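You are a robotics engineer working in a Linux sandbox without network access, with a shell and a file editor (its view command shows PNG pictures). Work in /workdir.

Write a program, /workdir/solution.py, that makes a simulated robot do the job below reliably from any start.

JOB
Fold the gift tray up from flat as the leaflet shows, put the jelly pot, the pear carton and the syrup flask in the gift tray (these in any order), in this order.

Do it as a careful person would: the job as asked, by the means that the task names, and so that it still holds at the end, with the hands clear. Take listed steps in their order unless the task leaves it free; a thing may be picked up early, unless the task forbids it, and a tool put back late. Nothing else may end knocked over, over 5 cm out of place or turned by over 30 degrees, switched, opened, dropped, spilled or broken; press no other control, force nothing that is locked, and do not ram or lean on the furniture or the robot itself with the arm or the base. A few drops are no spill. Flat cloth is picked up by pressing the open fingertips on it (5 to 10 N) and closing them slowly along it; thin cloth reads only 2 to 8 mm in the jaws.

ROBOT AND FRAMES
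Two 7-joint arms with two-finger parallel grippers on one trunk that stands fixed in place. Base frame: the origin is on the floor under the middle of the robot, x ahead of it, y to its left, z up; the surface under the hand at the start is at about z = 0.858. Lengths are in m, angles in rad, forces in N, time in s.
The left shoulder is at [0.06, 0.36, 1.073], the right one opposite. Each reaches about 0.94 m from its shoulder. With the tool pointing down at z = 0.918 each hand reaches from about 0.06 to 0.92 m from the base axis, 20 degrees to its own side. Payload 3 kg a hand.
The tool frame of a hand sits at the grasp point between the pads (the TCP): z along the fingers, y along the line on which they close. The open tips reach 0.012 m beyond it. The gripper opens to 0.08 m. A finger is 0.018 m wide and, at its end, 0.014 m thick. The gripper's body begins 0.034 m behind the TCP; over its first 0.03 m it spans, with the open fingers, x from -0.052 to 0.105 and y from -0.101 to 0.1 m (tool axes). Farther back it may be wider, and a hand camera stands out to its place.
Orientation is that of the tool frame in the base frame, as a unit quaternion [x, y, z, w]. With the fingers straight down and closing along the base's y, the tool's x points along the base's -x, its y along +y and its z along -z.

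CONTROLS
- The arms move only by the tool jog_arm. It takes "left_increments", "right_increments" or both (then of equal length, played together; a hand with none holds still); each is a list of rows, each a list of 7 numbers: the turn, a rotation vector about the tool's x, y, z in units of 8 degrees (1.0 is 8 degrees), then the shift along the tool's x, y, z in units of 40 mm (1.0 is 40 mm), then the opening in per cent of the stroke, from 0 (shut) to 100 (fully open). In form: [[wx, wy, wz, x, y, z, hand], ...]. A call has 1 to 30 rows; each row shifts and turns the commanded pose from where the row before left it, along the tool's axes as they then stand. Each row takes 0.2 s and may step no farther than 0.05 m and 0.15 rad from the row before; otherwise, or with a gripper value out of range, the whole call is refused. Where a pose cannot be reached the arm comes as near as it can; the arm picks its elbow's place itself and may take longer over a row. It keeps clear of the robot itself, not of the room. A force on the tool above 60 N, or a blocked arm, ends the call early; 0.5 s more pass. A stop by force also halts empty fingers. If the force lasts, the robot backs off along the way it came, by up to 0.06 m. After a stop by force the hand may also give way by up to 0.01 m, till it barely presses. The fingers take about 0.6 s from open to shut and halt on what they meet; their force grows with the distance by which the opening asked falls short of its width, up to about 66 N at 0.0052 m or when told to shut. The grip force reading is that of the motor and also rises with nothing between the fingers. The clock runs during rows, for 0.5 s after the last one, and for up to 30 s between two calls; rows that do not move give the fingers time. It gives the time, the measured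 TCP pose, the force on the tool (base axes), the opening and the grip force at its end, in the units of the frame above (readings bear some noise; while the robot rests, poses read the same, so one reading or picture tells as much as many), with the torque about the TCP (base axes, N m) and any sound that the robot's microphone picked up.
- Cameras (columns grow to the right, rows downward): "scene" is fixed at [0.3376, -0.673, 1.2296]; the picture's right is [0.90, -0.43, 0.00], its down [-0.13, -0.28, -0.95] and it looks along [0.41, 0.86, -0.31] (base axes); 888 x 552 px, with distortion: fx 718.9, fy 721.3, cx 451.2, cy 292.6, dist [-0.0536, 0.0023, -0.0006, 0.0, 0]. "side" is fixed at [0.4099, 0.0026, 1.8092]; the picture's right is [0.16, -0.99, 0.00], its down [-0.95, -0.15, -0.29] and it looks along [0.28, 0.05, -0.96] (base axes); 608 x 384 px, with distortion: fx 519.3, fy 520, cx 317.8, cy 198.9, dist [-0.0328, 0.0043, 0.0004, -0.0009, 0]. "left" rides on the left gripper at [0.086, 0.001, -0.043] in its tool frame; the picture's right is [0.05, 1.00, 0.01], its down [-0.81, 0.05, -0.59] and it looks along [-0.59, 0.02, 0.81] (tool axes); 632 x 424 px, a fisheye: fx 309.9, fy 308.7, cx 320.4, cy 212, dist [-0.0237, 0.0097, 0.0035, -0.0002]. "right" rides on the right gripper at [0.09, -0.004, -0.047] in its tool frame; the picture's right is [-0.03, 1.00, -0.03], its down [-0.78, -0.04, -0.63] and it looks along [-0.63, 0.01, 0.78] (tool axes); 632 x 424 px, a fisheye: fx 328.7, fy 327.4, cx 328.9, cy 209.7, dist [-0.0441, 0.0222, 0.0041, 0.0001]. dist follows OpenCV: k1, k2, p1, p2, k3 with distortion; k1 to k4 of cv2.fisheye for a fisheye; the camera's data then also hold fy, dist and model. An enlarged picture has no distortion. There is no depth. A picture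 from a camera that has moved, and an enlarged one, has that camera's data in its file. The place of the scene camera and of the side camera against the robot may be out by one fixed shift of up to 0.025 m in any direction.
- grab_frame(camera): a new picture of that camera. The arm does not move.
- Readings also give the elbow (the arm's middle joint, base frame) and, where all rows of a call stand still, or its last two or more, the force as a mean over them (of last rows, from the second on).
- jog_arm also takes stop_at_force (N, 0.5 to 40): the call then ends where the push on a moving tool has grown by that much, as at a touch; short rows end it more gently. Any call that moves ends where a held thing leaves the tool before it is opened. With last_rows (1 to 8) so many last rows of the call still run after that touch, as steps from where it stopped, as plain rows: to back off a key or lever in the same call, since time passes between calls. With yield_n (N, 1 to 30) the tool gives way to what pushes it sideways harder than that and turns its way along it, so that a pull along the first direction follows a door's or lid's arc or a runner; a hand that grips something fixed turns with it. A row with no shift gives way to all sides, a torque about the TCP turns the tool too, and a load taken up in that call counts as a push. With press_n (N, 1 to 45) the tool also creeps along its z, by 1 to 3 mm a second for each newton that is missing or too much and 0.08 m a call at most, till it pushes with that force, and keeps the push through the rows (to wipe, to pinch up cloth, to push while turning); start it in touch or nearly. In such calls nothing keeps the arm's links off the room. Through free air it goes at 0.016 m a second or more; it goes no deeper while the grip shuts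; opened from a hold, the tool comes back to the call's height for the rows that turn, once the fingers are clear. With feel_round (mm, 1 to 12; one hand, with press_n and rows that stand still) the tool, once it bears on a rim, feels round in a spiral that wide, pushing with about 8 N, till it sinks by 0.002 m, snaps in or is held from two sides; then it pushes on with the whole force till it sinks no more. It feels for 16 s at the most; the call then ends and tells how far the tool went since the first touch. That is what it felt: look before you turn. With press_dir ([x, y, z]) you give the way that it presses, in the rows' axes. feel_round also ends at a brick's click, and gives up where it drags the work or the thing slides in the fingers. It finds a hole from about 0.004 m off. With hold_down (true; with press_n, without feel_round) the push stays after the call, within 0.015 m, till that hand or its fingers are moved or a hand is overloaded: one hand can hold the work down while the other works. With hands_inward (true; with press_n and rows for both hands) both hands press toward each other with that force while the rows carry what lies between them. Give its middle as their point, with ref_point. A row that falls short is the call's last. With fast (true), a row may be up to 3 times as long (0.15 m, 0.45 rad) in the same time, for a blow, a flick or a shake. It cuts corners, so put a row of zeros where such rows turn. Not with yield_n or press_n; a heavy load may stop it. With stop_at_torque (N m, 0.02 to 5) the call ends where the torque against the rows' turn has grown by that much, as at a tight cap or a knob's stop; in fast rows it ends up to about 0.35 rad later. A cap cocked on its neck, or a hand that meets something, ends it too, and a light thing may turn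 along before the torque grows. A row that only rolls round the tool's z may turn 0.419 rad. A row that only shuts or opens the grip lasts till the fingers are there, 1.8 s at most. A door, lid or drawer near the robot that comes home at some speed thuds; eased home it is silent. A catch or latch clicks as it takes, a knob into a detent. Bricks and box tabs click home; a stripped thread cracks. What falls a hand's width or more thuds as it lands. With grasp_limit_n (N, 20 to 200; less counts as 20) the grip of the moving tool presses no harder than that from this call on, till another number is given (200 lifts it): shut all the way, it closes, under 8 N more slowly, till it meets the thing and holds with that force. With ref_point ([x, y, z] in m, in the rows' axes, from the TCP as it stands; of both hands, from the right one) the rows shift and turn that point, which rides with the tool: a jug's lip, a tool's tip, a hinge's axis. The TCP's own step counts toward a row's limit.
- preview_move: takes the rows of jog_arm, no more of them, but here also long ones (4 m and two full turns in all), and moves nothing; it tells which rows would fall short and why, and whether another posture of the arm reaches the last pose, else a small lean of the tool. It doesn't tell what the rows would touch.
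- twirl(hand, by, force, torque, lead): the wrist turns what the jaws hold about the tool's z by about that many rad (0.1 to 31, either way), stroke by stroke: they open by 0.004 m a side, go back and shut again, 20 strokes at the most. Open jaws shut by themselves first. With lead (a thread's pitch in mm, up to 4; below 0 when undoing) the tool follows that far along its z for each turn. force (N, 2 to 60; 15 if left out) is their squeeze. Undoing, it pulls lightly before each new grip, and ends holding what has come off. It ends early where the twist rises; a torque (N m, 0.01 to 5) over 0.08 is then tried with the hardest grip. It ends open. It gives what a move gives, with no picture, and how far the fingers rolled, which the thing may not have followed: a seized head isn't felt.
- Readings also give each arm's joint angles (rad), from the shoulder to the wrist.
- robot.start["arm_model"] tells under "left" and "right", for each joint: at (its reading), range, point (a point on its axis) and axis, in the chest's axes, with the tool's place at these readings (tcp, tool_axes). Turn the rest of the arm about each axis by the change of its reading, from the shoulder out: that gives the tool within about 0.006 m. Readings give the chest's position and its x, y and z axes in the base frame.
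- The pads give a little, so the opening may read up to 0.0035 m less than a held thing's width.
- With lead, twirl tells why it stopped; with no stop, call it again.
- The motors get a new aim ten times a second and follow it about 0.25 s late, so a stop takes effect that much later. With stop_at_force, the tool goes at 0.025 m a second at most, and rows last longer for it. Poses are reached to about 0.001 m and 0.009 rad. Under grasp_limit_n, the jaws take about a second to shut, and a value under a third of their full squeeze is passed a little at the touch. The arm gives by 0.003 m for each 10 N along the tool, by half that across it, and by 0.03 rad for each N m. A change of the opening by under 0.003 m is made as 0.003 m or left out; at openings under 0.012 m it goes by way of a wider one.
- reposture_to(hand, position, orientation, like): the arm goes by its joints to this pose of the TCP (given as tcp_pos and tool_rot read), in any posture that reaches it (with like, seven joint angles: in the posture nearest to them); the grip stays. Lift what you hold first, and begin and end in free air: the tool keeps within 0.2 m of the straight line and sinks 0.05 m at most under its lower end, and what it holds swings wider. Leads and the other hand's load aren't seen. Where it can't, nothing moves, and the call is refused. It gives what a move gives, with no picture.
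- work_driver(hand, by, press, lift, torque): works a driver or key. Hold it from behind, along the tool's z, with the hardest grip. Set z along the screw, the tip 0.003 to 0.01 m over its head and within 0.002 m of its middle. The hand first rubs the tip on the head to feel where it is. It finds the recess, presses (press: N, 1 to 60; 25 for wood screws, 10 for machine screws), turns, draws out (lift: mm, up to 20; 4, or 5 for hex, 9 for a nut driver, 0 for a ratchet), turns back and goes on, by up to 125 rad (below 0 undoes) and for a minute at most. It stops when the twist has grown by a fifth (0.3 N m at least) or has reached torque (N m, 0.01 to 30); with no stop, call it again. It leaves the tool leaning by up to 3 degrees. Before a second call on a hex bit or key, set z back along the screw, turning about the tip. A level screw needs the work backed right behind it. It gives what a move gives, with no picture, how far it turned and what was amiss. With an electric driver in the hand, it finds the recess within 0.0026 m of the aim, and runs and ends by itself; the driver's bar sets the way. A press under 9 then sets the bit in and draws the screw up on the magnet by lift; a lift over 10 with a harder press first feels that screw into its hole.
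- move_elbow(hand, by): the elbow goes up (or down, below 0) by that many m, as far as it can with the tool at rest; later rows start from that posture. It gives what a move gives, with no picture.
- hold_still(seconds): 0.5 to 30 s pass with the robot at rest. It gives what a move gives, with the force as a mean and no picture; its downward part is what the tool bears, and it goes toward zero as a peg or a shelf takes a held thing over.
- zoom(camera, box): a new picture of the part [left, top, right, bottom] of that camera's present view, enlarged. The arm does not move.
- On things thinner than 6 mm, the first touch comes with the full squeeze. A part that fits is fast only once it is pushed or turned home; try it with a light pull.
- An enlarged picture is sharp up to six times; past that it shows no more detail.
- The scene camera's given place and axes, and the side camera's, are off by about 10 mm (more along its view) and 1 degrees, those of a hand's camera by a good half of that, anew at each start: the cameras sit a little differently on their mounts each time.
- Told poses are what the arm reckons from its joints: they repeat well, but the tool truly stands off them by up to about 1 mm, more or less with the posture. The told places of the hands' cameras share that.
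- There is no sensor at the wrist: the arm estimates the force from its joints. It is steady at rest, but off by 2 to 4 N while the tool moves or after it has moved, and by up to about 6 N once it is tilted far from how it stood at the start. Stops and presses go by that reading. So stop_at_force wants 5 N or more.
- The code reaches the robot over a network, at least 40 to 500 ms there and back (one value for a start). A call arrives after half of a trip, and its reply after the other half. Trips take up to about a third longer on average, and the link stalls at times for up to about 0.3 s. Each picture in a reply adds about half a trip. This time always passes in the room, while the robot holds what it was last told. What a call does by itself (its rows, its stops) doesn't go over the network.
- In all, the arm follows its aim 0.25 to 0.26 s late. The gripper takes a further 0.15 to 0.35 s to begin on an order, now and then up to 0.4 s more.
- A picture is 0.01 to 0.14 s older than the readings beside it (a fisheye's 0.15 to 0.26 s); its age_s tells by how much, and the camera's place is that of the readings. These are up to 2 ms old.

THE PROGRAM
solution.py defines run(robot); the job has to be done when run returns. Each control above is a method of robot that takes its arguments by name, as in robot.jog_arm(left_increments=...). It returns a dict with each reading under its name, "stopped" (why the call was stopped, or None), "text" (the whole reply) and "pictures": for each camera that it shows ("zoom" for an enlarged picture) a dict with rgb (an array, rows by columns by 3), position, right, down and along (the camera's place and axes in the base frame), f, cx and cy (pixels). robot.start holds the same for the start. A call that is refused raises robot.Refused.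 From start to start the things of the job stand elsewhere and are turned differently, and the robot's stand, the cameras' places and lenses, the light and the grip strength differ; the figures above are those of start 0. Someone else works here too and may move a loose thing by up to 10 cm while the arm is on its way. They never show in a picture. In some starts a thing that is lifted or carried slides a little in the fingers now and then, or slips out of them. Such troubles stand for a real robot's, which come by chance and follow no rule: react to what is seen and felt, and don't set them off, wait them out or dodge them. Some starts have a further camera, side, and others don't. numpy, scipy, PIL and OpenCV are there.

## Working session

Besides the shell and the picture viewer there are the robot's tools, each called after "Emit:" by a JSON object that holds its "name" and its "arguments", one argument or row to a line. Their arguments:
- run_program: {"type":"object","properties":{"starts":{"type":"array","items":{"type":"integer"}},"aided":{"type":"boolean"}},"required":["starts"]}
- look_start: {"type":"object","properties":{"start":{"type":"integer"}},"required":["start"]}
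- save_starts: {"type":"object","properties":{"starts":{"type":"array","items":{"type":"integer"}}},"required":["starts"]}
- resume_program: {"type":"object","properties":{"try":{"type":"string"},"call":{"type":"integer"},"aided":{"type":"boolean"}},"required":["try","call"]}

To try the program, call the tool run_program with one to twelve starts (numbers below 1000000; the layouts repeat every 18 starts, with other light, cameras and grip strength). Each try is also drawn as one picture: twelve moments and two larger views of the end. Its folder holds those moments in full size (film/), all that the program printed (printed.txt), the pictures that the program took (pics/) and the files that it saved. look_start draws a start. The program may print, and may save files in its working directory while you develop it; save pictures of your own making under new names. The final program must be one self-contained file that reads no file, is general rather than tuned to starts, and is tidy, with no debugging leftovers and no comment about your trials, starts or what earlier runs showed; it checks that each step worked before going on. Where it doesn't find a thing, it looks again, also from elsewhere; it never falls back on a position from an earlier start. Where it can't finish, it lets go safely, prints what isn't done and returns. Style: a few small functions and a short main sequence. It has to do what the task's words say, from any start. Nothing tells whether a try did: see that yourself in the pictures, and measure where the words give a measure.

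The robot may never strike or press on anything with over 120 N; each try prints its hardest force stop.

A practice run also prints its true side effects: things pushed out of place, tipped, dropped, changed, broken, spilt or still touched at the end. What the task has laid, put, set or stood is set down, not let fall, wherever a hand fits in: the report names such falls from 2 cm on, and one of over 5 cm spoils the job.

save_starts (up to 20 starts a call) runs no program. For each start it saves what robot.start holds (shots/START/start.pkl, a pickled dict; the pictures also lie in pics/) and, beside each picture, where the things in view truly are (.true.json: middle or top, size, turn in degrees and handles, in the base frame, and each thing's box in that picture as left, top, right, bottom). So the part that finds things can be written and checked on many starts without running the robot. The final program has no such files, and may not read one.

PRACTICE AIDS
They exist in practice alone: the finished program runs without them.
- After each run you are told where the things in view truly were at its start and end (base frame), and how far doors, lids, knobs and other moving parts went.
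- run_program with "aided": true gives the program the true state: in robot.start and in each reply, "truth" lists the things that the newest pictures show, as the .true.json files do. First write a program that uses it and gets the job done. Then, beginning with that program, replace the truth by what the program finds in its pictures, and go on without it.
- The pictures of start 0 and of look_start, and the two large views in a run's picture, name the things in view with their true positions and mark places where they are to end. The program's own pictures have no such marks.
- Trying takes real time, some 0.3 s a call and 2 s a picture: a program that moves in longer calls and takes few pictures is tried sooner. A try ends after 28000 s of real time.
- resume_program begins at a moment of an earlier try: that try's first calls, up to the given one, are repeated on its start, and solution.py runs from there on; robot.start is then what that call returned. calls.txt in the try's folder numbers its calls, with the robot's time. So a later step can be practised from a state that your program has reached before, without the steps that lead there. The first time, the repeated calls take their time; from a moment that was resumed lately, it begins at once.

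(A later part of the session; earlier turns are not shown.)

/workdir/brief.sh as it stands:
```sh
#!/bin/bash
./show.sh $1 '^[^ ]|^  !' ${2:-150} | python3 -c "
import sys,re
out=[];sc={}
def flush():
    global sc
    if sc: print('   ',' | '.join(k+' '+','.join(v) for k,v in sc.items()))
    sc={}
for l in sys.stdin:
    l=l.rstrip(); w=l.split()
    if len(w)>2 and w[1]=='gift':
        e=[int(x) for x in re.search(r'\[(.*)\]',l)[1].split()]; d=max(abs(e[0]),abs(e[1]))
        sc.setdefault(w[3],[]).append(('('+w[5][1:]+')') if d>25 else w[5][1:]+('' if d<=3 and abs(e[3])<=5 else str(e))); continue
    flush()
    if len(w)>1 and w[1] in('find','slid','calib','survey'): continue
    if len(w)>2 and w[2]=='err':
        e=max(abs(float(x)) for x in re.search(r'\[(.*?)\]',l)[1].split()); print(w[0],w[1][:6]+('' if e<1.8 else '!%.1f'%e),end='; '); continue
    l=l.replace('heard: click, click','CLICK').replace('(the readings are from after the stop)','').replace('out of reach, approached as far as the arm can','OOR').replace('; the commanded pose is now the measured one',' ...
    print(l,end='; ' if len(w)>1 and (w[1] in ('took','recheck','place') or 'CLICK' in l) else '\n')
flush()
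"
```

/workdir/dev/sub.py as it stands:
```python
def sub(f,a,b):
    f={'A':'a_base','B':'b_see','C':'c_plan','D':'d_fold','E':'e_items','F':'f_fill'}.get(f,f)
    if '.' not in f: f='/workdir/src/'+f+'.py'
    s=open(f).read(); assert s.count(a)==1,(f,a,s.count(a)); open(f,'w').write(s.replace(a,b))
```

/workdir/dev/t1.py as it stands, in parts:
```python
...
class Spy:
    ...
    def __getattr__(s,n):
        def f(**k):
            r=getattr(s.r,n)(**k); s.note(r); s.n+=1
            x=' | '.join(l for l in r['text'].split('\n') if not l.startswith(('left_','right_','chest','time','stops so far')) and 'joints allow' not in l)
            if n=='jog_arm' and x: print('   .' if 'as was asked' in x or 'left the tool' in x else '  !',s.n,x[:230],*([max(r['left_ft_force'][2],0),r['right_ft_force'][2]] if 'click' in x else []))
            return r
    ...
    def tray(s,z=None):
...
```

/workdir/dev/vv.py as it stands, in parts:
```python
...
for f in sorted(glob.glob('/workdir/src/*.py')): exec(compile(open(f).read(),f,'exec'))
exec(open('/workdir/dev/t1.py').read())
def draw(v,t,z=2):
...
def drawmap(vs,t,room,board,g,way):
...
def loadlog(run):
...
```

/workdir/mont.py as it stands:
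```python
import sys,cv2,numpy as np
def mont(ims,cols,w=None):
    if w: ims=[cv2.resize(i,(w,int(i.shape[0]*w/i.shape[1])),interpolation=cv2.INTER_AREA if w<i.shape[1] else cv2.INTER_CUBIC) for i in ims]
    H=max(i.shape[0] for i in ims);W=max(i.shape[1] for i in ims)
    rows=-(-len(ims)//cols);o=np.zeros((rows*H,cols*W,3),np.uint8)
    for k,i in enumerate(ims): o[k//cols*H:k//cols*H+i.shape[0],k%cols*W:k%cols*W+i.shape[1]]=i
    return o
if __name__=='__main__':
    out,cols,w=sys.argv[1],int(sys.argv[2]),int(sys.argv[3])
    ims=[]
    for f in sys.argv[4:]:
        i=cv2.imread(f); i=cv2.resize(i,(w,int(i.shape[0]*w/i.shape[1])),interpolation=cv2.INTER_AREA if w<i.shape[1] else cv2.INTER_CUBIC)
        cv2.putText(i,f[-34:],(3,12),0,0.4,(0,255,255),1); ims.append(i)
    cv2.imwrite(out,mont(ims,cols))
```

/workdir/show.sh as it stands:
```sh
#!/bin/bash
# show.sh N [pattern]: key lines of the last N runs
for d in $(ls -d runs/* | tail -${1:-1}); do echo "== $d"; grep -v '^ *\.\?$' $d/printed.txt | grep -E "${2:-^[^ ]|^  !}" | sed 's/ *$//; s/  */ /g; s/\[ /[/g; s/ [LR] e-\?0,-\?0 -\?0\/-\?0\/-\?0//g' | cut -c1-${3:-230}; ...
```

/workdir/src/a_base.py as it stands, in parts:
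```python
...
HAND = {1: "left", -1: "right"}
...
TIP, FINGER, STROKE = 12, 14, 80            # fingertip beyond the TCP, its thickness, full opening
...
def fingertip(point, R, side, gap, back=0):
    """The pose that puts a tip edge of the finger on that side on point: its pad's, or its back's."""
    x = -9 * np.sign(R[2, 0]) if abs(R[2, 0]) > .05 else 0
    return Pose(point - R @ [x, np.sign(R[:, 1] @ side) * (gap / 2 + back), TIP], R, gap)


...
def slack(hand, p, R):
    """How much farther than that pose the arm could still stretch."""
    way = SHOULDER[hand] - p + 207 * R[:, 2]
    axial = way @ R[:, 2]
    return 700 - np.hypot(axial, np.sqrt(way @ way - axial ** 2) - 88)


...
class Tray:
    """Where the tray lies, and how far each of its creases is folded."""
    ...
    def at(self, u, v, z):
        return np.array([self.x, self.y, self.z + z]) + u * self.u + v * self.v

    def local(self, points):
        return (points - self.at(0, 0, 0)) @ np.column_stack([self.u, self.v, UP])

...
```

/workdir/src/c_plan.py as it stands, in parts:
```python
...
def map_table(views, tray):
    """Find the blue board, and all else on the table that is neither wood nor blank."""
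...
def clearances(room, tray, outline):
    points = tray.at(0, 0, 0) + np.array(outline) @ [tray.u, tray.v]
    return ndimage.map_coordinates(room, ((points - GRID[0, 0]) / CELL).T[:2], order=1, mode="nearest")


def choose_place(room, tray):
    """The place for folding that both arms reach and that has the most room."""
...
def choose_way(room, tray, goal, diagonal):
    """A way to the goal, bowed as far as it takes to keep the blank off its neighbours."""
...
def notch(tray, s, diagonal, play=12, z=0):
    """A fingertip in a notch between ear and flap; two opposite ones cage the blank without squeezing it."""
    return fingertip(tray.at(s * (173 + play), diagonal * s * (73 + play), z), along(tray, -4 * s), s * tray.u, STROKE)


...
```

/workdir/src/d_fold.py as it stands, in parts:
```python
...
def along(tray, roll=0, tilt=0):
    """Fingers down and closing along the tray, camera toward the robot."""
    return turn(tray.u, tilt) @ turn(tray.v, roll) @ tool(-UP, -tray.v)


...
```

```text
truly, at the end (base frame, m): gift tray middle [0.519, 0.178, 0.854], turned 91.0 degrees; jelly pot middle [0.52, 0.115, 0.889], turned 136.0 degrees; gift tray inside top [0.515, 0.178, 0.856], turned 91.0 degrees; pear carton middle [0.54, 0.238, 0.898], turned -89.0 degrees; syrup flask middle [0.497, 0.178, 0.925], turned 34.0 degrees; gift tray right wall top middle [0.518, 0.289, 0.902], turned to 88.1 degrees (shut 90.0, open 0.0); gift tray right inner wall middle [0.518, 0.285, 0.879], turned to 91.0 degrees (shut 90.0, open 0.0); gift tray right outer wall middle [0.518, 0.292, 0.878], turned to 89.4 degrees (shut 90.0, open 0.0); gift tray right front ear middle [0.555, 0.289, 0.877], turned to 89.6 degrees (shut 90.0, open 0.0); gift tray right back ear middle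 [0.48, 0.288, 0.877], turned to 89.6 degrees (shut 90.0, open 0.0); gift tray front wall middle [0.586, 0.179, 0.878], turned to 89.4 degrees (shut 90.0, open 0.0); gift tray back wall middle [0.452, 0.178, 0.878], turned to 89.4 degrees (shut 90.0, open 0.0); gift tray right board middle [0.684, -0.111, 0.859], turned -81.0 degrees; gift tray left wall top middle [0.521, 0.068, 0.902], turned to 88.7 degrees (shut 90.0, open 0.0); gift tray left inner wall middle [0.521, 0.072, 0.879], turned to 90.5 degrees (shut 90.0, open 0.0); gift tray left outer wall middle [0.521, 0.065, 0.878], turned to 89.4 degrees (shut 90.0, open 0.0)
truly, parts that move: gift tray back wall turns from 90 (shut) to 0 (open) degrees: 0 at the start, -0.1 to 161.7 on the way, 89.4 at the end; gift tray right back ear turns from 90 (shut) to 0 (open) degrees: 0 at the start, -78.9 to 156 on the way, 89.6 at the end; gift tray left inner wall turns from 90 (shut) to 0 (open) degrees: 0 at the start, 0 to 134.7 on the way, 90.5 at the end; gift tray left wall top turns from 90 (shut) to 0 (open) degrees: 0 at the start, 0 to 90.1 on the way, 88.7 at the end; gift tray left front ear turns from 90 (shut) to 0 (open) degrees: 0 at the start, -67.7 to 155.1 on the way, 89.6 at the end; gift tray right outer wall turns from 90 (shut) to 0 (open) degrees: 0 at the start, -0.1 to 90.6 on the way, 89.4 at the end; gift tray left outer wall turns from 90 (shut) to 0 (open) degrees: 0 at the start, -0.1 to 90.6 on the way, 89.4 at the end; gift tray right wall top turns from 90 (shut) to 0 (open) degrees: 0 at the start, 0 to 89.8 on the way, 88.1 at the end
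                                                                                                                                                                                                                                                                                                                                                                                                                                                                                                                                                                                                                                                                                                                                                                                                                                                                                                                                                                                                                                                                                                                                                                                                                                                                                                                                                                                                                                                                                                                                                                                                                                                                                                                                                                                                                                                                                                                                                                                                                                                                                                                                                                                                                                                                                                                                                                                                                                                                                                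                                                                                                  .

start 16: the program ran to its end; ended at 737 s after 363 calls; force stops 0; side effects: none; picture: runs/111_start16/film.png
truly, at the start (base frame, m): gift tray middle [0.594, 0.168, 0.865], turned -91.0 degrees; jelly pot middle [0.663, -0.171, 0.909], turned -73.0 degrees; gift tray inside top [0.598, 0.168, 0.867], turned -91.0 degrees; pear carton middle [0.72, -0.132, 0.922], turned 164.0 degrees; syrup flask middle [0.8, -0.08, 0.944], turned -76.0 degrees; gift tray left front ear middle [0.507, 0.309, 0.865], turned to 0.0 degrees (shut 90.0, open 0.0); gift tray front wall middle [0.503, 0.17, 0.865], turned to 0.0 degrees (shut 90.0, open 0.0); gift tray left outer wall middle [0.596, 0.305, 0.865], turned to 0.0 degrees (shut 90.0, open 0.0); gift tray right inner wall middle [0.591, -0.024, 0.865], turned to 0.0 degrees (shut 90.0, open 0.0); gift tray left wall top middle [0.597, 0.333, 0.865], turned to 0.0 degrees (shut 90.0, open 0.0); gift tray left inner wall middle [0.597, 0.36, 0.865], turned to 0.0 degrees (shut 90.0, open 0.0); gift tray right wall top middle [0.591, 0.003, 0.865], turned to 0.0 degrees (shut 90.0, open 0.0); gift tray right board middle [0.732, -0.138, 0.87], turned -58.0 degrees; gift tray right front ear middle [0.502, 0.03, 0.865], turned to 0.0 degrees (shut 90.0, open 0.0); gift tray right outer wall middle [0.592, 0.031, 0.865], turned to 0.0 degrees (shut 90.0, open 0.0); juice glass middle [0.514, 0.501, 0.906], turned 103.0 degrees
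truly, at the end (base frame, m): gift tray middle [0.522, 0.137, 0.865], turned -101.0 degrees; jelly pot middle [0.509, 0.073, 0.899], turned -9.0 degrees; gift tray inside top [0.525, 0.136, 0.866], turned -101.0 degrees; pear carton middle [0.554, 0.189, 0.912], turned 78.0 degrees; syrup flask middle [0.502, 0.142, 0.934], turned -58.0 degrees; gift tray left wall top middle [0.543, 0.245, 0.913], turned to 88.7 degrees (shut 90.0, open 0.0); gift tray left inner wall middle [0.542, 0.241, 0.89], turned to 90.5 degrees (shut 90.0, open 0.0); gift tray left outer wall middle [0.544, 0.248, 0.889], turned to 89.4 degrees (shut 90.0, open 0.0); gift tray left front ear middle [0.506, 0.252, 0.888], turned to 89.6 degrees (shut 90.0, open 0.0); gift tray left back ear middle [0.58, 0.237, 0.888], turned to 89.6 degrees (shut 90.0, open 0.0); gift tray front wall middle [0.456, 0.15, 0.889], turned to 89.4 degrees (shut 90.0, open 0.0); gift tray back wall middle [0.587, 0.124, 0.889], turned to 89.4 degrees (shut 90.0, open 0.0); gift tray right board middle [0.732, -0.138, 0.87], turned -58.0 degrees; gift tray right wall top middle [0.5, 0.028, 0.913], turned to 87.7 degrees (shut 90.0, open 0.0); gift tray right inner wall middle [0.501, 0.032, 0.89], turned to 91.4 degrees (shut 90.0, open 0.0); gift tray right outer wall middle [0.5, 0.025, 0.889], turned to 89.4 degrees (shut 90.0, open 0.0)
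truly, parts that move: gift tray left front ear turns from 90 (shut) to 0 (open) degrees: 0 at the start, -78 to 158.5 on the way, 89.6 at the end; gift tray front wall turns from 90 (shut) to 0 (open) degrees: 0 at the start, -0.1 to 160.8 on the way, 89.4 at the end; gift tray left outer wall turns from 90 (shut) to 0 (open) degrees: 0 at the start, -0.1 to 90.5 on the way, 89.4 at the end; gift tray right inner wall turns from 90 (shut) to 0 (open) degrees: 0 at the start, 0 to 134.3 on the way, 91.4 at the end; gift tray left wall top turns from 90 (shut) to 0 (open) degrees: 0 at the start, 0 to 90.2 on the way, 88.7 at the end; gift tray left inner wall turns from 90 (shut) to 0 (open) degrees: 0 at the start, 0 to 129.2 on the way, 90.5 at the end; gift tray right wall top turns from 90 (shut) to 0 (open) degrees: 0 at the start, 0 to 89.2 on the way, 87.7 at the end; gift tray right front ear turns from 90 (shut) to 0 (open) degrees: 0 at the start, -78 to 157 on the way, 89.6 at the end
                                                                                                                                                                                                                                                                                                                                                                                                                                                                                                                                                                                                                                                                                                                                                                                                                                                                                                                                                                                                                                                                                                                                                                                                                                                                                                                                                                                                                                            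                                                                                                                                                                                                                                                                                                                                                                                                                                                                                                                                                                                                                                                                                                                                                                                                                                                                                                                                                                                                                                                                                                                                                      .
```

```bash
cd /workdir && ./brief.sh 7 200
```

```text
== runs/111_start11
9 place (490.0 220.0 5.0 z860.0) w 0,0; Sliding the blank broke off: the table was not felt in both notches
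22 place (490.0 220.0 5.0 z860.0) w 0,0; 57 crease; 76 crease; 95 fold_w; 113 fold_w; 135 fold_e; 151 fold_e; 172 raise_; 195 press 8.5 0 z8.9 g9.0 35.1
 ! 197 CLICK 1.0 7.6; 205 press 9.3 2 z4.9 g9.6 5.0
219 lock_e; 233 raise_!1.9; 255 press 8.5 0 z8.9 g9.0 33.7
 ! 257 CLICK 24.3 1.1; 269 press 9.3 2 z5.0 g9.6 4.5
287 lock_e!2.4; FOLDED 287
    pot .34 | carton .37 | flask .32
    pot .25
306 took jelly pot [15 0 24 26] gap 51.2/49.2 18.1; 308 recheck -0.3 7.2 c0.23; 311 set [0.4 0.5 -3.6] [2. 1.2 0.6]
    pot (.17),.34 | carton .37,(.17) | flask .31,(.14)
    carton .30
336 took pear carton [4.2 0. 24. 26. ] gap 51.8/52.1 5.0; 338 recheck -0.1 -1.3 c0.36; 341 set [0.8 0.3 -1.3] [1.3 0.3 -0.5]
    pot (.17),.34 | carton (.21),.34 | flask .33,(.14)
    flask .30
357 took syrup flask [15 12 24 26] gap 24.0/22.0 17.7; Moving the syrup flask broke off: stopped in row 5 (right hand): the held thing left the tool
    pot (.17),.34 | carton (.20),.34 | flask .32,(.14)
    flask .29
375 took syrup flask [15 12 24 26] gap 23.7/22.0 17.6; 377 recheck -0.6 -1.4 c0.28; 380 set [0.3 -0.5 -2.9] [-1.4 1.3 -1.3]
    pot (.17),.34 | carton .23,.34 | flask (.12),.32
The tray is folded, and the three gifts stand in it.
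== runs/111_start12
9 place (515.0 300.0 -10.0 z860.0) w 0,0; Sliding the blank broke off: the table was not felt in both notches
22 place (515.0 300.0 -10.0 z860.0) w 0,0; Sliding the blank broke off: the table was not felt in both notches
35 place (515.0 300.0 -10.0 z860.0) w 0,0; Sliding the blank broke off: the table was not felt in both notches
48 place (515.0 300.0 -10.0 z860.0) w 0,0; Sliding the blank broke off: the table was not felt in both notches
The tray is neither fully folded nor filled: the blank could not be brought within reach.
== runs/111_start13
9 place (490.0 150.0 0.0 z860.0) w 0,0; 44 crease; 60 crease; 79 fold_w; 98 fold_w; 120 fold_e; 135 fold_e; 156 raise_; 180 press 8.5 0 z7.7 g9.2 23.0
189 press 9.3 0 z7.4 g10.3 8.9
198 press 7.5 0 z7.5 g9.2 31.2
 ! 202 CLICK 26.4 15.0; 203 press 8.5 2 z6.6 g9.4 5.0
217 lock_e; 232 raise_;  ! 251 CLICK 20.3 44.2; 252 press 8.5 2 z6.0 g9.7 10.9
269 lock_e; FOLDED 269
    pot .31 | carton .38 | flask .37
    pot .14[-25, -7, 2, -2, 2]
Moving the jelly pot broke off: it is no longer where it was
    pot .31,(.13) | carton .38,(.18) | flask .36,(.11)
    carton .30
308 took pear carton [-27.5 0. 24. 26. ] gap 38.6/39.1 3.9; 310 recheck -1.8 -2.6 c0.33; 313 set [-0.1 -0.5 0.9] [0. 0.1 0.5]
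    pot .31,(.15) | carton (.18),.38 | flask .36,(.18)
    pot .30
329 took jelly pot [15 0 24 26] gap 46.2/47.2 19.3; 331 recheck -1.5 -2.3 c0.33; 334 set [-0.3 -0.3 1.8] [0.2 -0.7 1.9]
    pot (.14),.33 | carton (.17),.38 | flask .36,(.20)
    flask .25
350 took syrup flask [15 0 24 26] gap 23.7/23.8 19.9; 352 recheck -1.7 -2.2 c0.33; 355 set [0.1 0.4 -1.7] [0.1 1.6 1. ]
    pot (.14),.30 | carton (.18),.37 | flask (.17),.33
The tray is folded, and the three gifts stand in it.
== runs/111_start14
10 place (500.0 290.0 -5.0 z860.0) w 0,0; 46 crease; 64 crease; 84 fold_w; 101 fold_w; 123 fold_e; 139 fold_e; 160 raise_;  ! 173 the left forearm leant on something, up to 14 N
 ! 174 the left forearm leant on something, up to 33 N | hardest press of base, trunk or arm so far: 33 N
 ! 175 hardest press of base, trunk or arm so far: 33 N
 ! 176 the left forearm leant on something, up to 20 N | hardest press of base, trunk or arm so far: 33 N
 ! 177 the left forearm leant on something, up to 12 N | hardest press of base, trunk or arm so far: 33 N
 ! 178 hardest press of base, trunk or arm so far: 33 N
 ! 179 hardest press of base, trunk or arm so far: 33 N
 ! 180 hardest press of base, trunk or arm so far: 33 N
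 ! 181 CLICK | hardest press of base, trunk or arm so far: 33 N 40.3 31.3;  ! 182 hardest press of base, trunk or arm so far: 33 N
182 press 8.5 2 z6.4 g9.5 14.3
 ! 183 hardest press of base, trunk or arm so far: 33 N
 ! 184 hardest press of base, trunk or arm so far: 33 N
 ! 185 hardest press of base, trunk or arm so far: 33 N
 ! 186 hardest press of base, trunk or arm so far: 33 N
 ! 187 hardest press of base, trunk or arm so far: 33 N
 ! 188 hardest press of base, trunk or arm so far: 33 N
 ! 189 hardest press of base, trunk or arm so far: 33 N
 ! 190 hardest press of base, trunk or arm so far: 33 N
 ! 191 hardest press of base, trunk or arm so far: 33 N
 ! 192 hardest press of base, trunk or arm so far: 33 N
 ! 193 hardest press of base, trunk or arm so far: 33 N
 ! 194 the left forearm leant on something, up to 5 N | hardest press of base, trunk or arm so far: 33 N
 ! 195 hardest press of base, trunk or arm so far: 33 N
197 lock_e;  ! 198 hardest press of base, trunk or arm so far: 33 N
 ! 199 hardest press of base, trunk or arm so far: 33 N
 ! 200 hardest press of base, trunk or arm so far: 33 N
 ! 201 hardest press of base, trunk or arm so far: 33 N
 ! 202 hardest press of base, trunk or arm so far: 33 N
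 ! 203 hardest press of base, trunk or arm so far: 33 N
 ! 204 hardest press of base, trunk or arm so far: 33 N
 ! 205 hardest press of base, trunk or arm so far: 33 N
 ! 206 hardest press of base, trunk or arm so far: 33 N
 ! 207 hardest press of base, trunk or arm so far: 33 N
 ! 208 hardest press of base, trunk or arm so far: 33 N
 ! 209 hardest press of base, trunk or arm so far: 33 N
 ! 210 hardest press of base, trunk or arm so far: 33 N
 ! 211 hardest press of base, trunk or arm so far: 33 N
 ! 212 hardest press of base, trunk or arm so far: 33 N
 ! 213 hardest press of base, trunk or arm so far: 33 N
215 raise_!1.8;  ! 216 hardest press of base, trunk or arm so far: 33 N
 ! 217 hardest press of base, trunk or arm so far: 33 N
 ! 218 hardest press of base, trunk or arm so far: 33 N
 ! 219 hardest press of base, trunk or arm so far: 33 N
 ! 220 hardest press of base, trunk or arm so far: 33 N
 ! 221 hardest press of base, trunk or arm so far: 33 N
 ! 222 hardest press of base, trunk or arm so far: 33 N
 ! 223 hardest press of base, trunk or arm so far: 33 N
 ! 224 hardest press of base, trunk or arm so far: 33 N
 ! 225 hardest press of base, trunk or arm so far: 33 N
 ! 226 hardest press of base, trunk or arm so far: 33 N
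 ! 227 hardest press of base, trunk or arm so far: 33 N
 ! 228 hardest press of base, trunk or arm so far: 33 N
 ! 229 hardest press of base, trunk or arm so far: 33 N
 ! 230 hardest press of base, trunk or arm so far: 33 N
 ! 231 hardest press of base, trunk or arm so far: 33 N
 ! 232 CLICK | hardest press of base, trunk or arm so far: 33 N 10.0 33.5;  ! 233 hardest press of base, trunk or arm so far: 33 N
233 press 8.5 2 z7.1 g9.9 9.0
 ! 234 hardest press of base, trunk or arm so far: 33 N
 ! 235 hardest press of base, trunk or arm so far: 33 N
 ! 236 hardest press of base, trunk or arm so far: 33 N
 ! 237 hardest press of base, trunk or arm so far: 33 N
 ! 238 hardest press of base, trunk or arm so far: 33 N
 ! 239 hardest press of base, trunk or arm so far: 33 N
 ! 240 hardest press of base, trunk or arm so far: 33 N
 ! 241 hardest press of base, trunk or arm so far: 33 N
 ! 242 hardest press of base, trunk or arm so far: 33 N
 ! 243 hardest press of base, trunk or arm so far: 33 N
 ! 244 hardest press of base, trunk or arm so far: 33 N
 ! 245 hardest press of base, trunk or arm so far: 33 N
 ! 246 hardest press of base, trunk or arm so far: 33 N
 ! 247 hardest press of base, trunk or arm so far: 33 N
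 ! 248 hardest press of base, trunk or arm so far: 33 N
 ! 249 hardest press of base, trunk or arm so far: 33 N
251 lock_e; FOLDED 251
 ! 252 hardest press of base, trunk or arm so far: 33 N
 ! 253 hardest press of base, trunk or arm so far: 33 N
 ! 254 hardest press of base, trunk or arm so far: 33 N
 ! 255 hardest press of base, trunk or arm so far: 33 N
 ! 256 hardest press of base, trunk or arm so far: 33 N
 ! 257 hardest press of base, trunk or arm so far: 33 N
 ! 260 hardest press of base, trunk or arm so far: 33 N
 ! 263 hardest press of base, trunk or arm so far: 33 N
    pot .28 | carton .34 | flask .35
 ! 266 hardest press of base, trunk or arm so far: 33 N
 ! 267 hardest press of base, trunk or arm so far: 33 N
    pot .27
 ! 269 hardest press of base, trunk or arm so far: 33 N
 ! 270 hardest press of base, trunk or arm so far: 33 N
 ! 271 hardest press of base, trunk or arm so far: 33 N
271 took jelly pot [15 0 24 26] gap 50.2/49.5 18.3;  ! 272 hardest press of base, trunk or arm so far: 33 N
273 recheck -0.6 6.8 c0.24;  ! 274 hardest press of base, trunk or arm so far: 33 N
 ! 276 hardest press of base, trunk or arm so far: 33 N
276 set [-0.5 -0.2 0.2] [-0.6 1.1 -1.4]
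 ! 277 hardest press of base, trunk or arm so far: 33 N
 ! 278 hardest press of base, trunk or arm so far: 33 N
 ! 281 hardest press of base, trunk or arm so far: 33 N
 ! 284 hardest press of base, trunk or arm so far: 33 N
    pot (.11),.32 | carton .33,(.16) | flask .34,(.16)
 ! 287 hardest press of base, trunk or arm so far: 33 N
 ! 288 hardest press of base, trunk or arm so far: 33 N
    carton .25
 ! 290 hardest press of base, trunk or arm so far: 33 N
 ! 291 hardest press of base, trunk or arm so far: 33 N
 ! 292 hardest press of base, trunk or arm so far: 33 N
 ! 293 hardest press of base, trunk or arm so far: 33 N
 ! 294 hardest press of base, trunk or arm so far: 33 N
 ! 295 hardest press of base, trunk or arm so far: 33 N
 ! 296 hardest press of base, trunk or arm so far: 33 N
 ! 297 hardest press of base, trunk or arm so far: 33 N
 ! 298 hardest press of base, trunk or arm so far: 33 N
 ! 299 hardest press of base, trunk or arm so far: 33 N
 ! 300 hardest press of base, trunk or arm so far: 33 N
 ! 301 hardest press of base, trunk or arm so far: 33 N
 ! 302 hardest press of base, trunk or arm so far: 33 N
 ! 303 hardest press of base, trunk or arm so far: 33 N
 ! 304 hardest press of base, trunk or arm so far: 33 N
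 ! 305 hardest press of base, trunk or arm so far: 33 N
 ! 306 hardest press of base, trunk or arm so far: 33 N
 ! 307 hardest press of base, trunk or arm so far: 33 N
307 took pear carton [-33.1 25. 24. 26. ] gap 38.8/38.8 3.8;  ! 308 hardest press of base, trunk or arm so far: 33 N
309 recheck -1.1 -0.1 c0.33;  ! 310 hardest press of base, trunk or arm so far: 33 N
 ! 312 hardest press of base, trunk or arm so far: 33 N
312 set [-0.5 0.8 -1.2] [-1.4 1.1 2. ]
 ! 313 hardest press of base, trunk or arm so far: 33 N
 ! 314 hardest press of base, trunk or arm so far: 33 N
 ! 317 hardest press of base, trunk or arm so far: 33 N
 ! 320 hardest press of base, trunk or arm so far: 33 N
    pot (.11),.33 | carton .19[-9, 7, 5, 7, 0],.36 | flask .35,(.17)
 ! 323 hardest press of base, trunk or arm so far: 33 N
 ! 324 hardest press of base, trunk or arm so far: 33 N
    flask .26
 ! 326 hardest press of base, trunk or arm so far: 33 N
 ! 327 hardest press of base, trunk or arm so far: 33 N
 ! 328 hardest press of base, trunk or arm so far: 33 N
328 took syrup flask [15 0 24 26] gap 22.8/21.7 18.6;  ! 329 hardest press of base, trunk or arm so far: 33 N
330 recheck -1.0 -0.2 c0.28;  ! 331 hardest press of base, trunk or arm so far: 33 N
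 ! 333 hardest press of base, trunk or arm so far: 33 N
333 set [-0.5 -0.2 0.1] [-0.7 -0.2 1.2]
 ! 334 hardest press of base, trunk or arm so far: 33 N
 ! 335 hardest press of base, trunk or arm so far: 33 N
 ! 338 hardest press of base, trunk or arm so far: 33 N
 ! 341 hardest press of base, trunk or arm so far: 33 N
    pot (.13),.33 | carton .25,.30 | flask (.16),.28
The tray is folded, and the three gifts stand in it.
== runs/111_start15
10 place (500.0 230.0 0.0 z860.0) w 0,0; 45 crease; 64 crease; 84 fold_w; 102 fold_w; 123 fold_e; 140 fold_e; 160 raise_;  ! 173 the left forearm leant on something, up to 16 N
 ! 174 the right wrist leant on something, up to 4 N
 ! 179 CLICK 35.1 12.0; 180 press 8.5 2 z6.4 g10.0 7.8
194 lock_e; 210 raise_;  ! 228 CLICK 17.3 39.6; 229 press 8.5 2 z6.1 g9.6 11.3
246 lock_e; FOLDED 246
    pot .32 | carton .34 | flask .33
    carton .28
274 took pear carton [-31.9 12. 24. 26. ] gap 54.4/53.7 5.5; 276 recheck 0.9 -2.8 c0.23; 279 set [0.1 0.3 -2.8] [-0.1 -0.2 1.6]
    pot .31,(.13) | carton (.17),.37 | flask .32,(.13)
    pot .27
295 took jelly pot [45 0 24 26] gap 45.9/46.6 16.3; 297 recheck 0.6 -3.5 c0.31; 300 set [1. 0.6 1. ] [-0.1 0.2 1.9]
    pot .21[-3, 4, -3, -5, 1],.32 | carton (.17),.38 | flask .33,(.15)
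    flask .25
316 took syrup flask [15 0 24 26] gap 21.1/21.2 18.6; 318 recheck 0.8 -3.9 c0.28; 321 set [0.3 -0. 0.4] [1.4 1.5 2.5]
    pot .22,.30 | carton (.17),.35 | flask (.10),.32
The tray is folded, and the three gifts stand in it.
== runs/111_start16
10 place (490.0 140.0 -10.0 z860.0) w 0,0; 43 crease;  ! 54 the left forearm leant on something, up to 8 N
 ! 55 the left forearm leant on something, up to 8 N
60 crease; 78 fold_w; 95 fold_w; 116 fold_e; 132 fold_e; 152 raise_;  ! 169 CLICK 25.9 10.0; 170 press 8.5 2 z6.8 g10.1 6.5
184 lock_e; 201 raise_;  ! 217 CLICK 11.2 30.1; 218 press 8.5 2 z6.3 g9.8 7.3
234 lock_e; FOLDED 234
    pot .33 | carton .35 | flask .33
    carton .28
265 took pear carton [73.7 12. 24. 26. ] gap 56.7/57.5 3.9; 270 set [0.2 -0.8 -3.4] [1.3 0.2 0.8]
Moving the pear carton broke off: stopped in row 9 (right hand): the held thing left the tool
    pot .32,(.10) | carton .35,(.17) | flask .33,(.09)
    carton .28
306 took pear carton [73. 12. 24. 26.] gap 56.7/57.5 3.5; 308 recheck -1.3 -2.1 c0.19; 311 set [-0.7 0.1 -3.3] [1.5 -0.9 1.1]
    pot .33,(.14) | carton (.18),.33 | flask .32,(.09)
    pot .30
327 took jelly pot [15 0 24 26] gap 44.4/45.3 17.9; 329 recheck -1.8 -2.1 c0.25; 332 set [0.3 1. 0.2] [0.5 -0.7 -0.3]
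    pot .12[11, -18, 1, 0, 2],.35 | carton (.18),.34 | flask .33,(.12)
    flask .28
348 took syrup flask [15 12 24 26] gap 24.1/22.2 18.4; 350 recheck -2.0 -2.1 c0.26; 353 set [0.2 -0.5 -1.3] [0.8 0.1 1.8]
    pot (.15),.31 | carton (.17),.33 | flask (.08),.28
The tray is folded, and the three gifts stand in it.
== runs/111_start9
10 place (500.0 310.0 -10.0 z860.0) w 0,0; 46 crease; 65 crease; 85 crease; 105 fold_w; 123 fold_w; 146 fold_e; 162 fold_e; 184 raise_;  ! 205 CLICK 42.2 8.2; 206 press 8.5 2 z5.7 g10.0 7.2
220 lock_e; 238 raise_; 262 press 8.5 0 z7.3 g10.5 8.2
 ! 266 CLICK 15.4 19.8; 267 press 9.3 2 z6.8 g9.4 31.8
285 lock_e; FOLDED 285
    pot .31 | carton .34 | flask .35
    carton .29
322 took pear carton [35.2 0. 24. 26. ] gap 40.2/39.9 3.7; 324 recheck -1.0 -3.4 c0.22; 327 set [-1. 0.7 -13.2] [0.7 2.1 -0.2]
    pot .30,(.11) | carton .19[9, -21, 7, 10, 0],.32 | flask .35,(.11)
    pot .26
343 took jelly pot [30 0 24 26] gap 43.6/43.4 19.0; 345 recheck -0.4 -3.4 c0.29; 348 set [0.6 0.8 1.5] [-0.6 1.8 1.6]
    pot .18[4, -8, 10, 9, 1],.32 | carton .19[8, -19, 5, 8, 0],.32 | flask .35,(.12)
    flask .29
364 took syrup flask [30 0 24 26] gap 24.1/23.5 19.1; 366 recheck 0.3 5.1 c0.26; 369 set [-0. 0.1 0.5] [-0.2 -0.6 -0.3]
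    pot .19[4, -8, 10, 9, 1],.26 | carton (.18),.31 | flask (.14),.31
The tray is folded, and the three gifts stand in it.
```

```bash
cd /workdir && python3 - <<'E'
exec(open('/workdir/dev/sub.py').read())
sub('/workdir/dev/t1.py',"'stops so far'))","'stops so far','hardest press'))")
E
ls runs/111_start14/film runs/111_start12/pics | head -50; sed -n '173,175p' runs/111_start14/calls.txt; cat dev/ik.py; cat dev/vv.py | head -20
```

```text
runs/111_start12/pics:
000_left.json
000_left.png
000_right.json
000_right.png
000_scene.json
000_scene.png
000_side.json
000_side.png
002_left.json
002_left.png
003_right.json
003_right.png
006_left.json
006_left.png
007_right.json
007_right.png
009_left.json
009_left.png
010_right.json
010_right.png
018_left.json
018_left.png
019_right.json
019_right.png
022_left.json
022_left.png
023_right.json
023_right.png
025_left.json
025_left.png
026_right.json
026_right.png
034_left.json
034_left.png
035_right.json
035_right.png
038_left.json
038_left.png
039_right.json
039_right.png
041_left.json
041_left.png
042_right.json
042_right.png
050_left.json
050_left.png
051_right.json
051_right.png
054_left.json
173 353.7 s jog_arm
174 356.8 s jog_arm
175 358.8 s jog_arm
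import pickle,numpy as np
exec(open('/workdir/dev/lib.py').read())
S=pickle.load(open('/workdir/shots/8/start.pkl','rb')); M=S['arm_model']; CH=A([0,0,1.073])
def fk(h,q):
    m=M[h]; R=np.eye(3); t=np.zeros(3); P=[];X=[]
    for i in range(7):
        p=A(m['point'][i]); a=A(m['axis'][i]); P.append(R@p+t+CH); X.append(R@a)
        r=Rot.from_rotvec(a*(q[i]-m['at'][i])).as_matrix(); t=t+R@(p-r@p); R=R@r
    return R@A(m['tcp'])+t+CH,R@A(m['tool_axes']).T,A(P),A(X)
def ik(h,p,R,q=None):
    q=A(M[h]['at']) if q is None else q.copy(); p0,R0,_,_=fk(h,q); w=Rot.from_matrix(R@R0.T).as_rotvec()
    for k in range(40):
        t=min(1,(k+1)/25); pp=p0+(p-p0)*t; RR=Rot.from_rotvec(w*t).as_matrix()@R0
        a,B,P,X=fk(h,q); J=np.vstack([np.cross(X,a-P).T,X.T*.3]); e=np.r_[pp-a,.3*Rot.from_matrix(RR@B.T).as_rotvec()]
        Ji=J.T@np.linalg.inv(J@J.T+1e-5*np.eye(6)); n=np.zeros(7); n[2]=-.1*q[2]*(k<35)
        q=q+Ji@e+n-Ji@(J@n)
    r=A(M[h]['range']); m=np.minimum(q-r[:,0],r[:,1]-q)
    return q,m,np.linalg.norm(fk(h,q)[0]-p)
if __name__=='__main__':
  for c in ((.5,0),(.6,.1),(.5,.2),(.6,.22),(.47,.3)):
    for yaw in (0,15):
      F=Frame(c,turn(UP,yaw)@A([0,1,0]),.86); o=''
      for t in (0,15,25,45):
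        R=tool(F.d(np.tan(np.radians(t)),0,-1),F.u)
        q,m,e=ik('right',F(-.03,-.085,.02),R); o+=f' t{t}: j{m.argmin()+1} {np.degrees(m.min()):.0f} e={e*1000:.0f}'
      print(c,yaw,o)
import pickle,sys,time,glob
sys.path[:0]=['/workdir','/workdir/dev']
from mont import mont
for f in sorted(glob.glob('/workdir/src/*.py')): exec(compile(open(f).read(),f,'exec'))
exec(open('/workdir/dev/t1.py').read())
def draw(v,t,z=2):
    im=cv2.resize(np.ascontiguousarray(v.lens['rgb'][...,::-1]),None,fx=z,fy=z,interpolation=cv2.INTER_CUBIC)
    P,O,N=edges(t); px=v.pixels(on_face(v,P,N)); seen,q,_=match_edges(v,t,3)
    for i,p in enumerate(px): cv2.circle(im,tuple(int(round(x)) for x in np.clip((p+.5)*z-.5,-9,9999)),1,(0,255,0) if i in seen else (255,0,0),-1)
    return im
def drawg(v,gs,z=2):
    im=cv2.resize(np.ascontiguousarray(v.lens['rgb'][...,::-1]),None,fx=z,fy=z,interpolation=cv2.INTER_CUBIC)
    for g in gs:
        P,W,S=gift_edges(g.kind,np.array([g[1:]]),v.p)
        for p in v.pixels(P[S]): cv2.circle(im,tuple(int(round(x)) for x in np.clip((p+.5)*z-.5,-9,9999)),2,(0,255,0),-1)
    return im
def trueg(T,k):
    t=T[k.name]; return Gift(k,*(1000*np.array([*t['centre'][:2],t['foot_top_z'][0]])),t['yaw']%180,*(1000*np.array(t['size'])))
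def drawmap(vs,t,room,board,g,way):
    import warnings; warnings.simplefilter('ignore')
```

View /workdir/runs/111_start12/film.png

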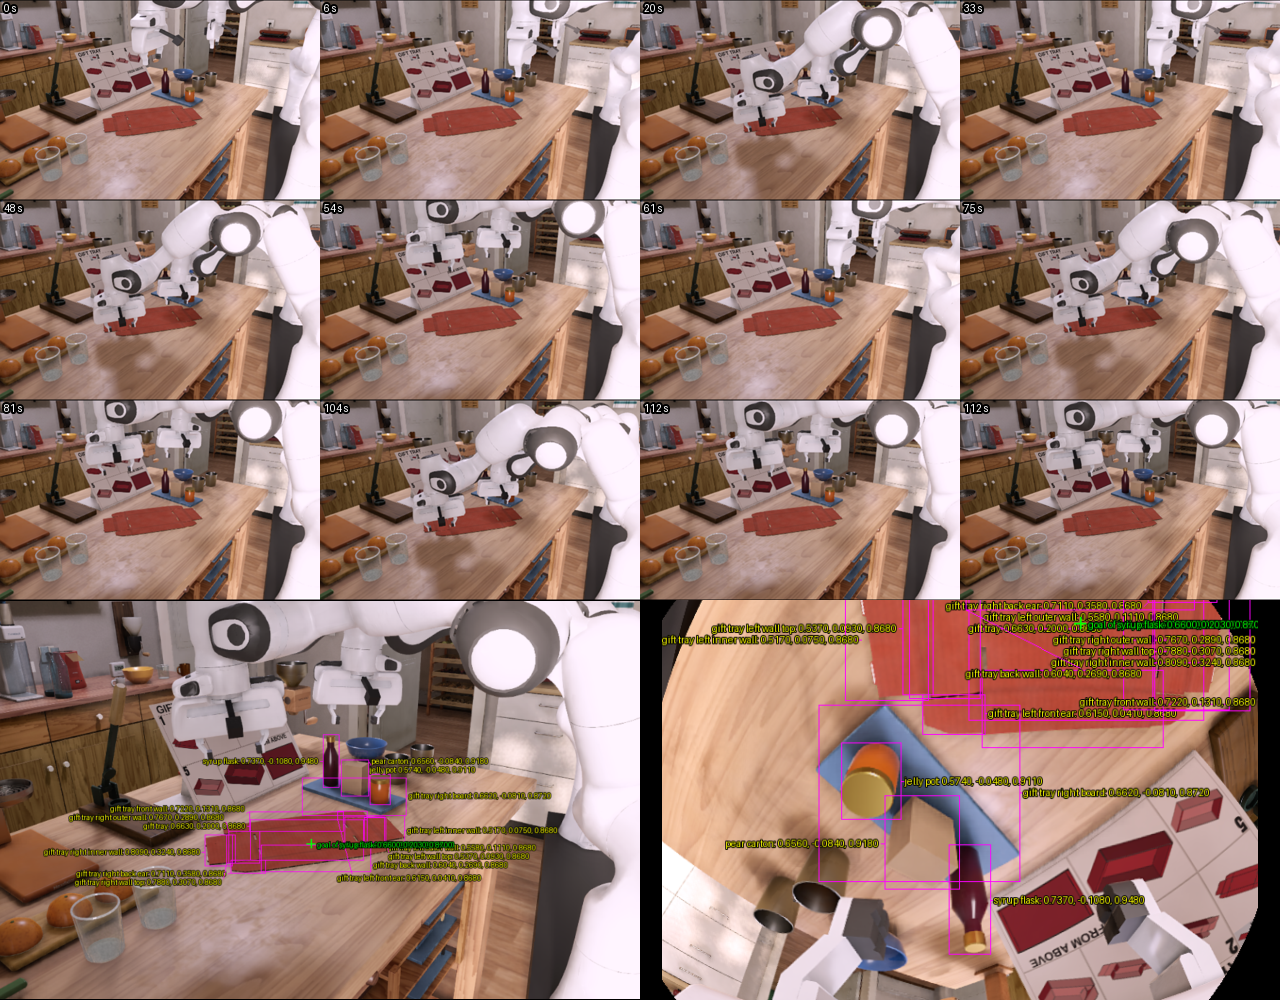

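```bash
cd /workdir && sed -n 20,40p dev/vv.py; cat > /tmp/a.py <<'E'
exec(open('/workdir/dev/vv.py').read())
import re,os
for n in range(18):
    d=sorted(glob.glob(f'runs/*_start{n}/log.pkl'))
    if not d: print(n,'none'); continue
    d=[x for x in d if 'find (' in open(os.path.dirname(x)+'/printed.txt').read()][-1]
    txt=open(os.path.dirname(d)+'/printed.txt').read()
    x,y,yaw=map(float,re.search(r'true \((\S+) (\S+) (\S+)',txt).groups()); t=Tray(x,y,yaw,860)
    print(n,d[5:8],(x,y,yaw),re.search(r'place \((.*?) z',txt)[1],[[round(slack(HAND[s],*notch(t,s,dd)[:2])) for s in HAND] for dd in (1,-1)])
E
python3 /tmp/a.py
```

```text
    import warnings; warnings.simplefilter('ignore')
    rgb=np.nanmedian([sample(v.rgb,v.pixels(GRID+UP*t.z)) for v in vs],0); im=np.nan_to_num(rgb[...,::-1]).clip(0,255).astype('u1').copy()
    im[(room>0)&(room<5)]=(255,0,255)
    def dots(t,o,c):
        for p in ((t.at(0,0,0)+np.array(o)@[t.u,t.v]-GRID[0,0])/CELL).astype(int): im[max(p[0],0),p[1]]=c
    for w in way: dots(w,SLIDE_ROOM,(0,0,0))
    dots(g,FOLD_ROOM,(0,255,0)); p=((board-GRID[0,0])/CELL).astype(int); cv2.circle(im,(p[1],p[0]),2,(0,255,255),-1)
    return cv2.resize(im[::-1,::-1],None,fx=1.3,fy=1.3,interpolation=0)
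def loadlog(run):
    out=[]
    for tag,n,vs,T,mounts,extra in pickle.load(open(f'/workdir/runs/{run}/log.pkl','rb')):
        views=[View(h,{**p,'rgb':cv2.imdecode(p['rgb'],1)},mounts[h]) for h,p in vs]
        sp=Spy.__new__(Spy); sp.T=T
        try: tr=sp.tray()
        except Exception: tr=None
        out.append(dict(tag=tag,n=n,views=views,T=T,true=tr,extra=extra))
    return out
0 097 (638.2, 158.8, 47.7) 500.0 230.0 0.0 [[270, 60], [356, -103]]
1 089 (554.0, 249.0, 15.9) 500.0 290.0 -10.0 [[252, 160], [419, 5]]
2 099 (557.0, 203.0, 1.8) 490.0 210.0 0.0 [[211, 210], [381, 75]]
3 089 (633.8, 166.2, 9.8) 490.0 190.0 -10.0 [[157, 161], [322, 3]]
4 097 (735.0, 206.0, -25.0) 500.0 310.0 -10.0 [[-33, 88], [122, 3]]
5 097 (670.0, 102.0, 3.7) 490.0 180.0 -5.0 [[97, 176], [263, 19]]
6 097 (619.4, 161.4, 22.7) 500.0 210.0 -5.0 [[212, 147], [361, -21]]
7 097 (604.0, 211.0, -7.8) 490.0 250.0 -10.0 [[138, 178], [306, 61]]
8 099 (597.0, 71.0, 25.8) 490.0 230.0 10.0 [[234, 202], [357, 32]]
9 111 (541.0, 284.0, -43.7) 500.0 310.0 -10.0 [[134, 125], [248, 150]]
10 099 (682.0, 187.0, 43.0) 490.0 190.0 0.0 [[213, 22], [323, -143]]
11 111 (665.0, 236.0, -17.2) 490.0 220.0 5.0 [[54, 120], [214, 25]]
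12 111 (663.0, 199.6, -49.7) 515.0 300.0 -10.0 [[-2, 115], [117, 125]]
13 111 (593.0, 121.0, 38.9) 490.0 150.0 0.0 [[286, 145], [385, -23]]
14 111 (599.0, 205.0, -14.0) 500.0 290.0 -5.0 [[127, 188], [292, 87]]
15 111 (578.0, 204.0, -8.1) 500.0 230.0 0.0 [[163, 202], [331, 88]]
16 111 (594.0, 168.0, -1.0) 490.0 140.0 -10.0 [[165, 209], [335, 71]]
17 073 (612.0, -2.2, -8.1) 500.0 110.0 10.0 [[95, 295], [261, 146]]
```

```bash
cd /workdir && cat > /tmp/a.py <<'E'
exec(open('/workdir/dev/vv.py').read())
import re,os
def notch(tray, s, diagonal, play=12, z=0):
    v, tilt = (64 + play, -15) if diagonal * s > 0 else (-73 - play, 0)
    return fingertip(tray.at(s * (173 + play), v, z), along(tray, -4 * s, tilt), s * tray.u, STROKE)
ims=[];M={}
for n in range(18):
    d=sorted(glob.glob(f'runs/*_start{n}/log.pkl'))
    d=[x for x in d if 'find (' in open(os.path.dirname(x)+'/printed.txt').read()][-1]
    txt=open(os.path.dirname(d)+'/printed.txt').read()
    x,y,yaw=map(float,re.search(r'find \((\S+) (\S+) (\S+)',txt).groups()); t=Tray(x,y,yaw,860)
    L=[e for e in loadlog(d.split('/')[1]) if e['tag']=='find'][0]
    tb=map_table(L['views'],t); g=choose_place(tb.room,t); M[n]=(vars(t),tuple(tb),vars(g))
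    H=np.array([(246,60),(246,105),(195,110),(145,125),(-246,-60),(-246,-115),(-190,-150),(-145,-190)])
    print(n,(x,y,yaw),[(min(round(slack(HAND[s],*notch(t,s,dd)[:2])) for s in HAND),round(clearances(tb.room,t,H*[dd,1]).min()),round(clearances(tb.room,g,H*[dd,1]).min())) for dd in (1,-1)])
    if n in (4,9,11,12): ims.append(drawmap(L['views'],t,tb.room,tb.board,g,choose_way(tb.room,t,g,1)[::6]))
print(t.local(notch(t,1,1).p),notch(t,1,1).R[:,2]@t.v)
pickle.dump(M,open('dev/maps.pkl','wb'))
cv2.imwrite('v/m.png',np.vstack([np.hstack(ims[:2]),np.hstack(ims[2:])]))
E
python3 /tmp/a.py
```

```text
0 (639.7, 159.3, 47.8) [(58, 46, 63), (-51, 66, 79)]
1 (555.8, 249.9, 16.0) [(158, -15, 65), (53, -21, 19)]
2 (557.4, 202.2, 1.8) [(210, 47, 37), (119, 70, 73)]
3 (636.1, 165.7, 9.5) [(160, 13, 99), (53, -21, 59)]
4 (737.1, 205.9, -25.1) [(16, 16, 82), (32, -7, 36)]
5 (670.4, 101.1, 3.6) [(149, -16, 47), (69, 11, 64)]
6 (619.1, 162.4, 22.6) [(147, -21, 90), (33, -10, 40)]
7 (605.5, 210.7, -7.8) [(178, 15, 39), (100, 13, 31)]
8 (597.7, 71.0, 25.9) [(201, -33, 70), (85, 17, 108)]
9 (540.9, 284.6, -43.9) [(124, 21, 97), (146, 33, -1)]
10 (681.9, 187.4, 43.1) [(22, -16, 44), (-90, -22, 51)]
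11 (666.6, 234.5, -17.3) [(105, -5, 63), (58, 25, 61)]
12 (664.6, 200.2, -49.7) [(38, 12, 87), (116, -14, 46)]
13 (593.2, 121.2, 38.9) [(144, 13, 52), (31, 59, 45)]
14 (598.4, 204.3, -14.1) [(181, 14, 42), (124, -21, 64)]
15 (577.8, 205.2, -8.3) [(201, 17, 81), (126, 1, 40)]
16 (595.2, 167.7, -1.0) [(208, 73, 119), (116, 11, 59)]
17 (612.2, -2.6, -8.3) [(147, -20, 47), (195, -5, 114)]
[145.9  80.9  16.6] 0.2581885749168507
```

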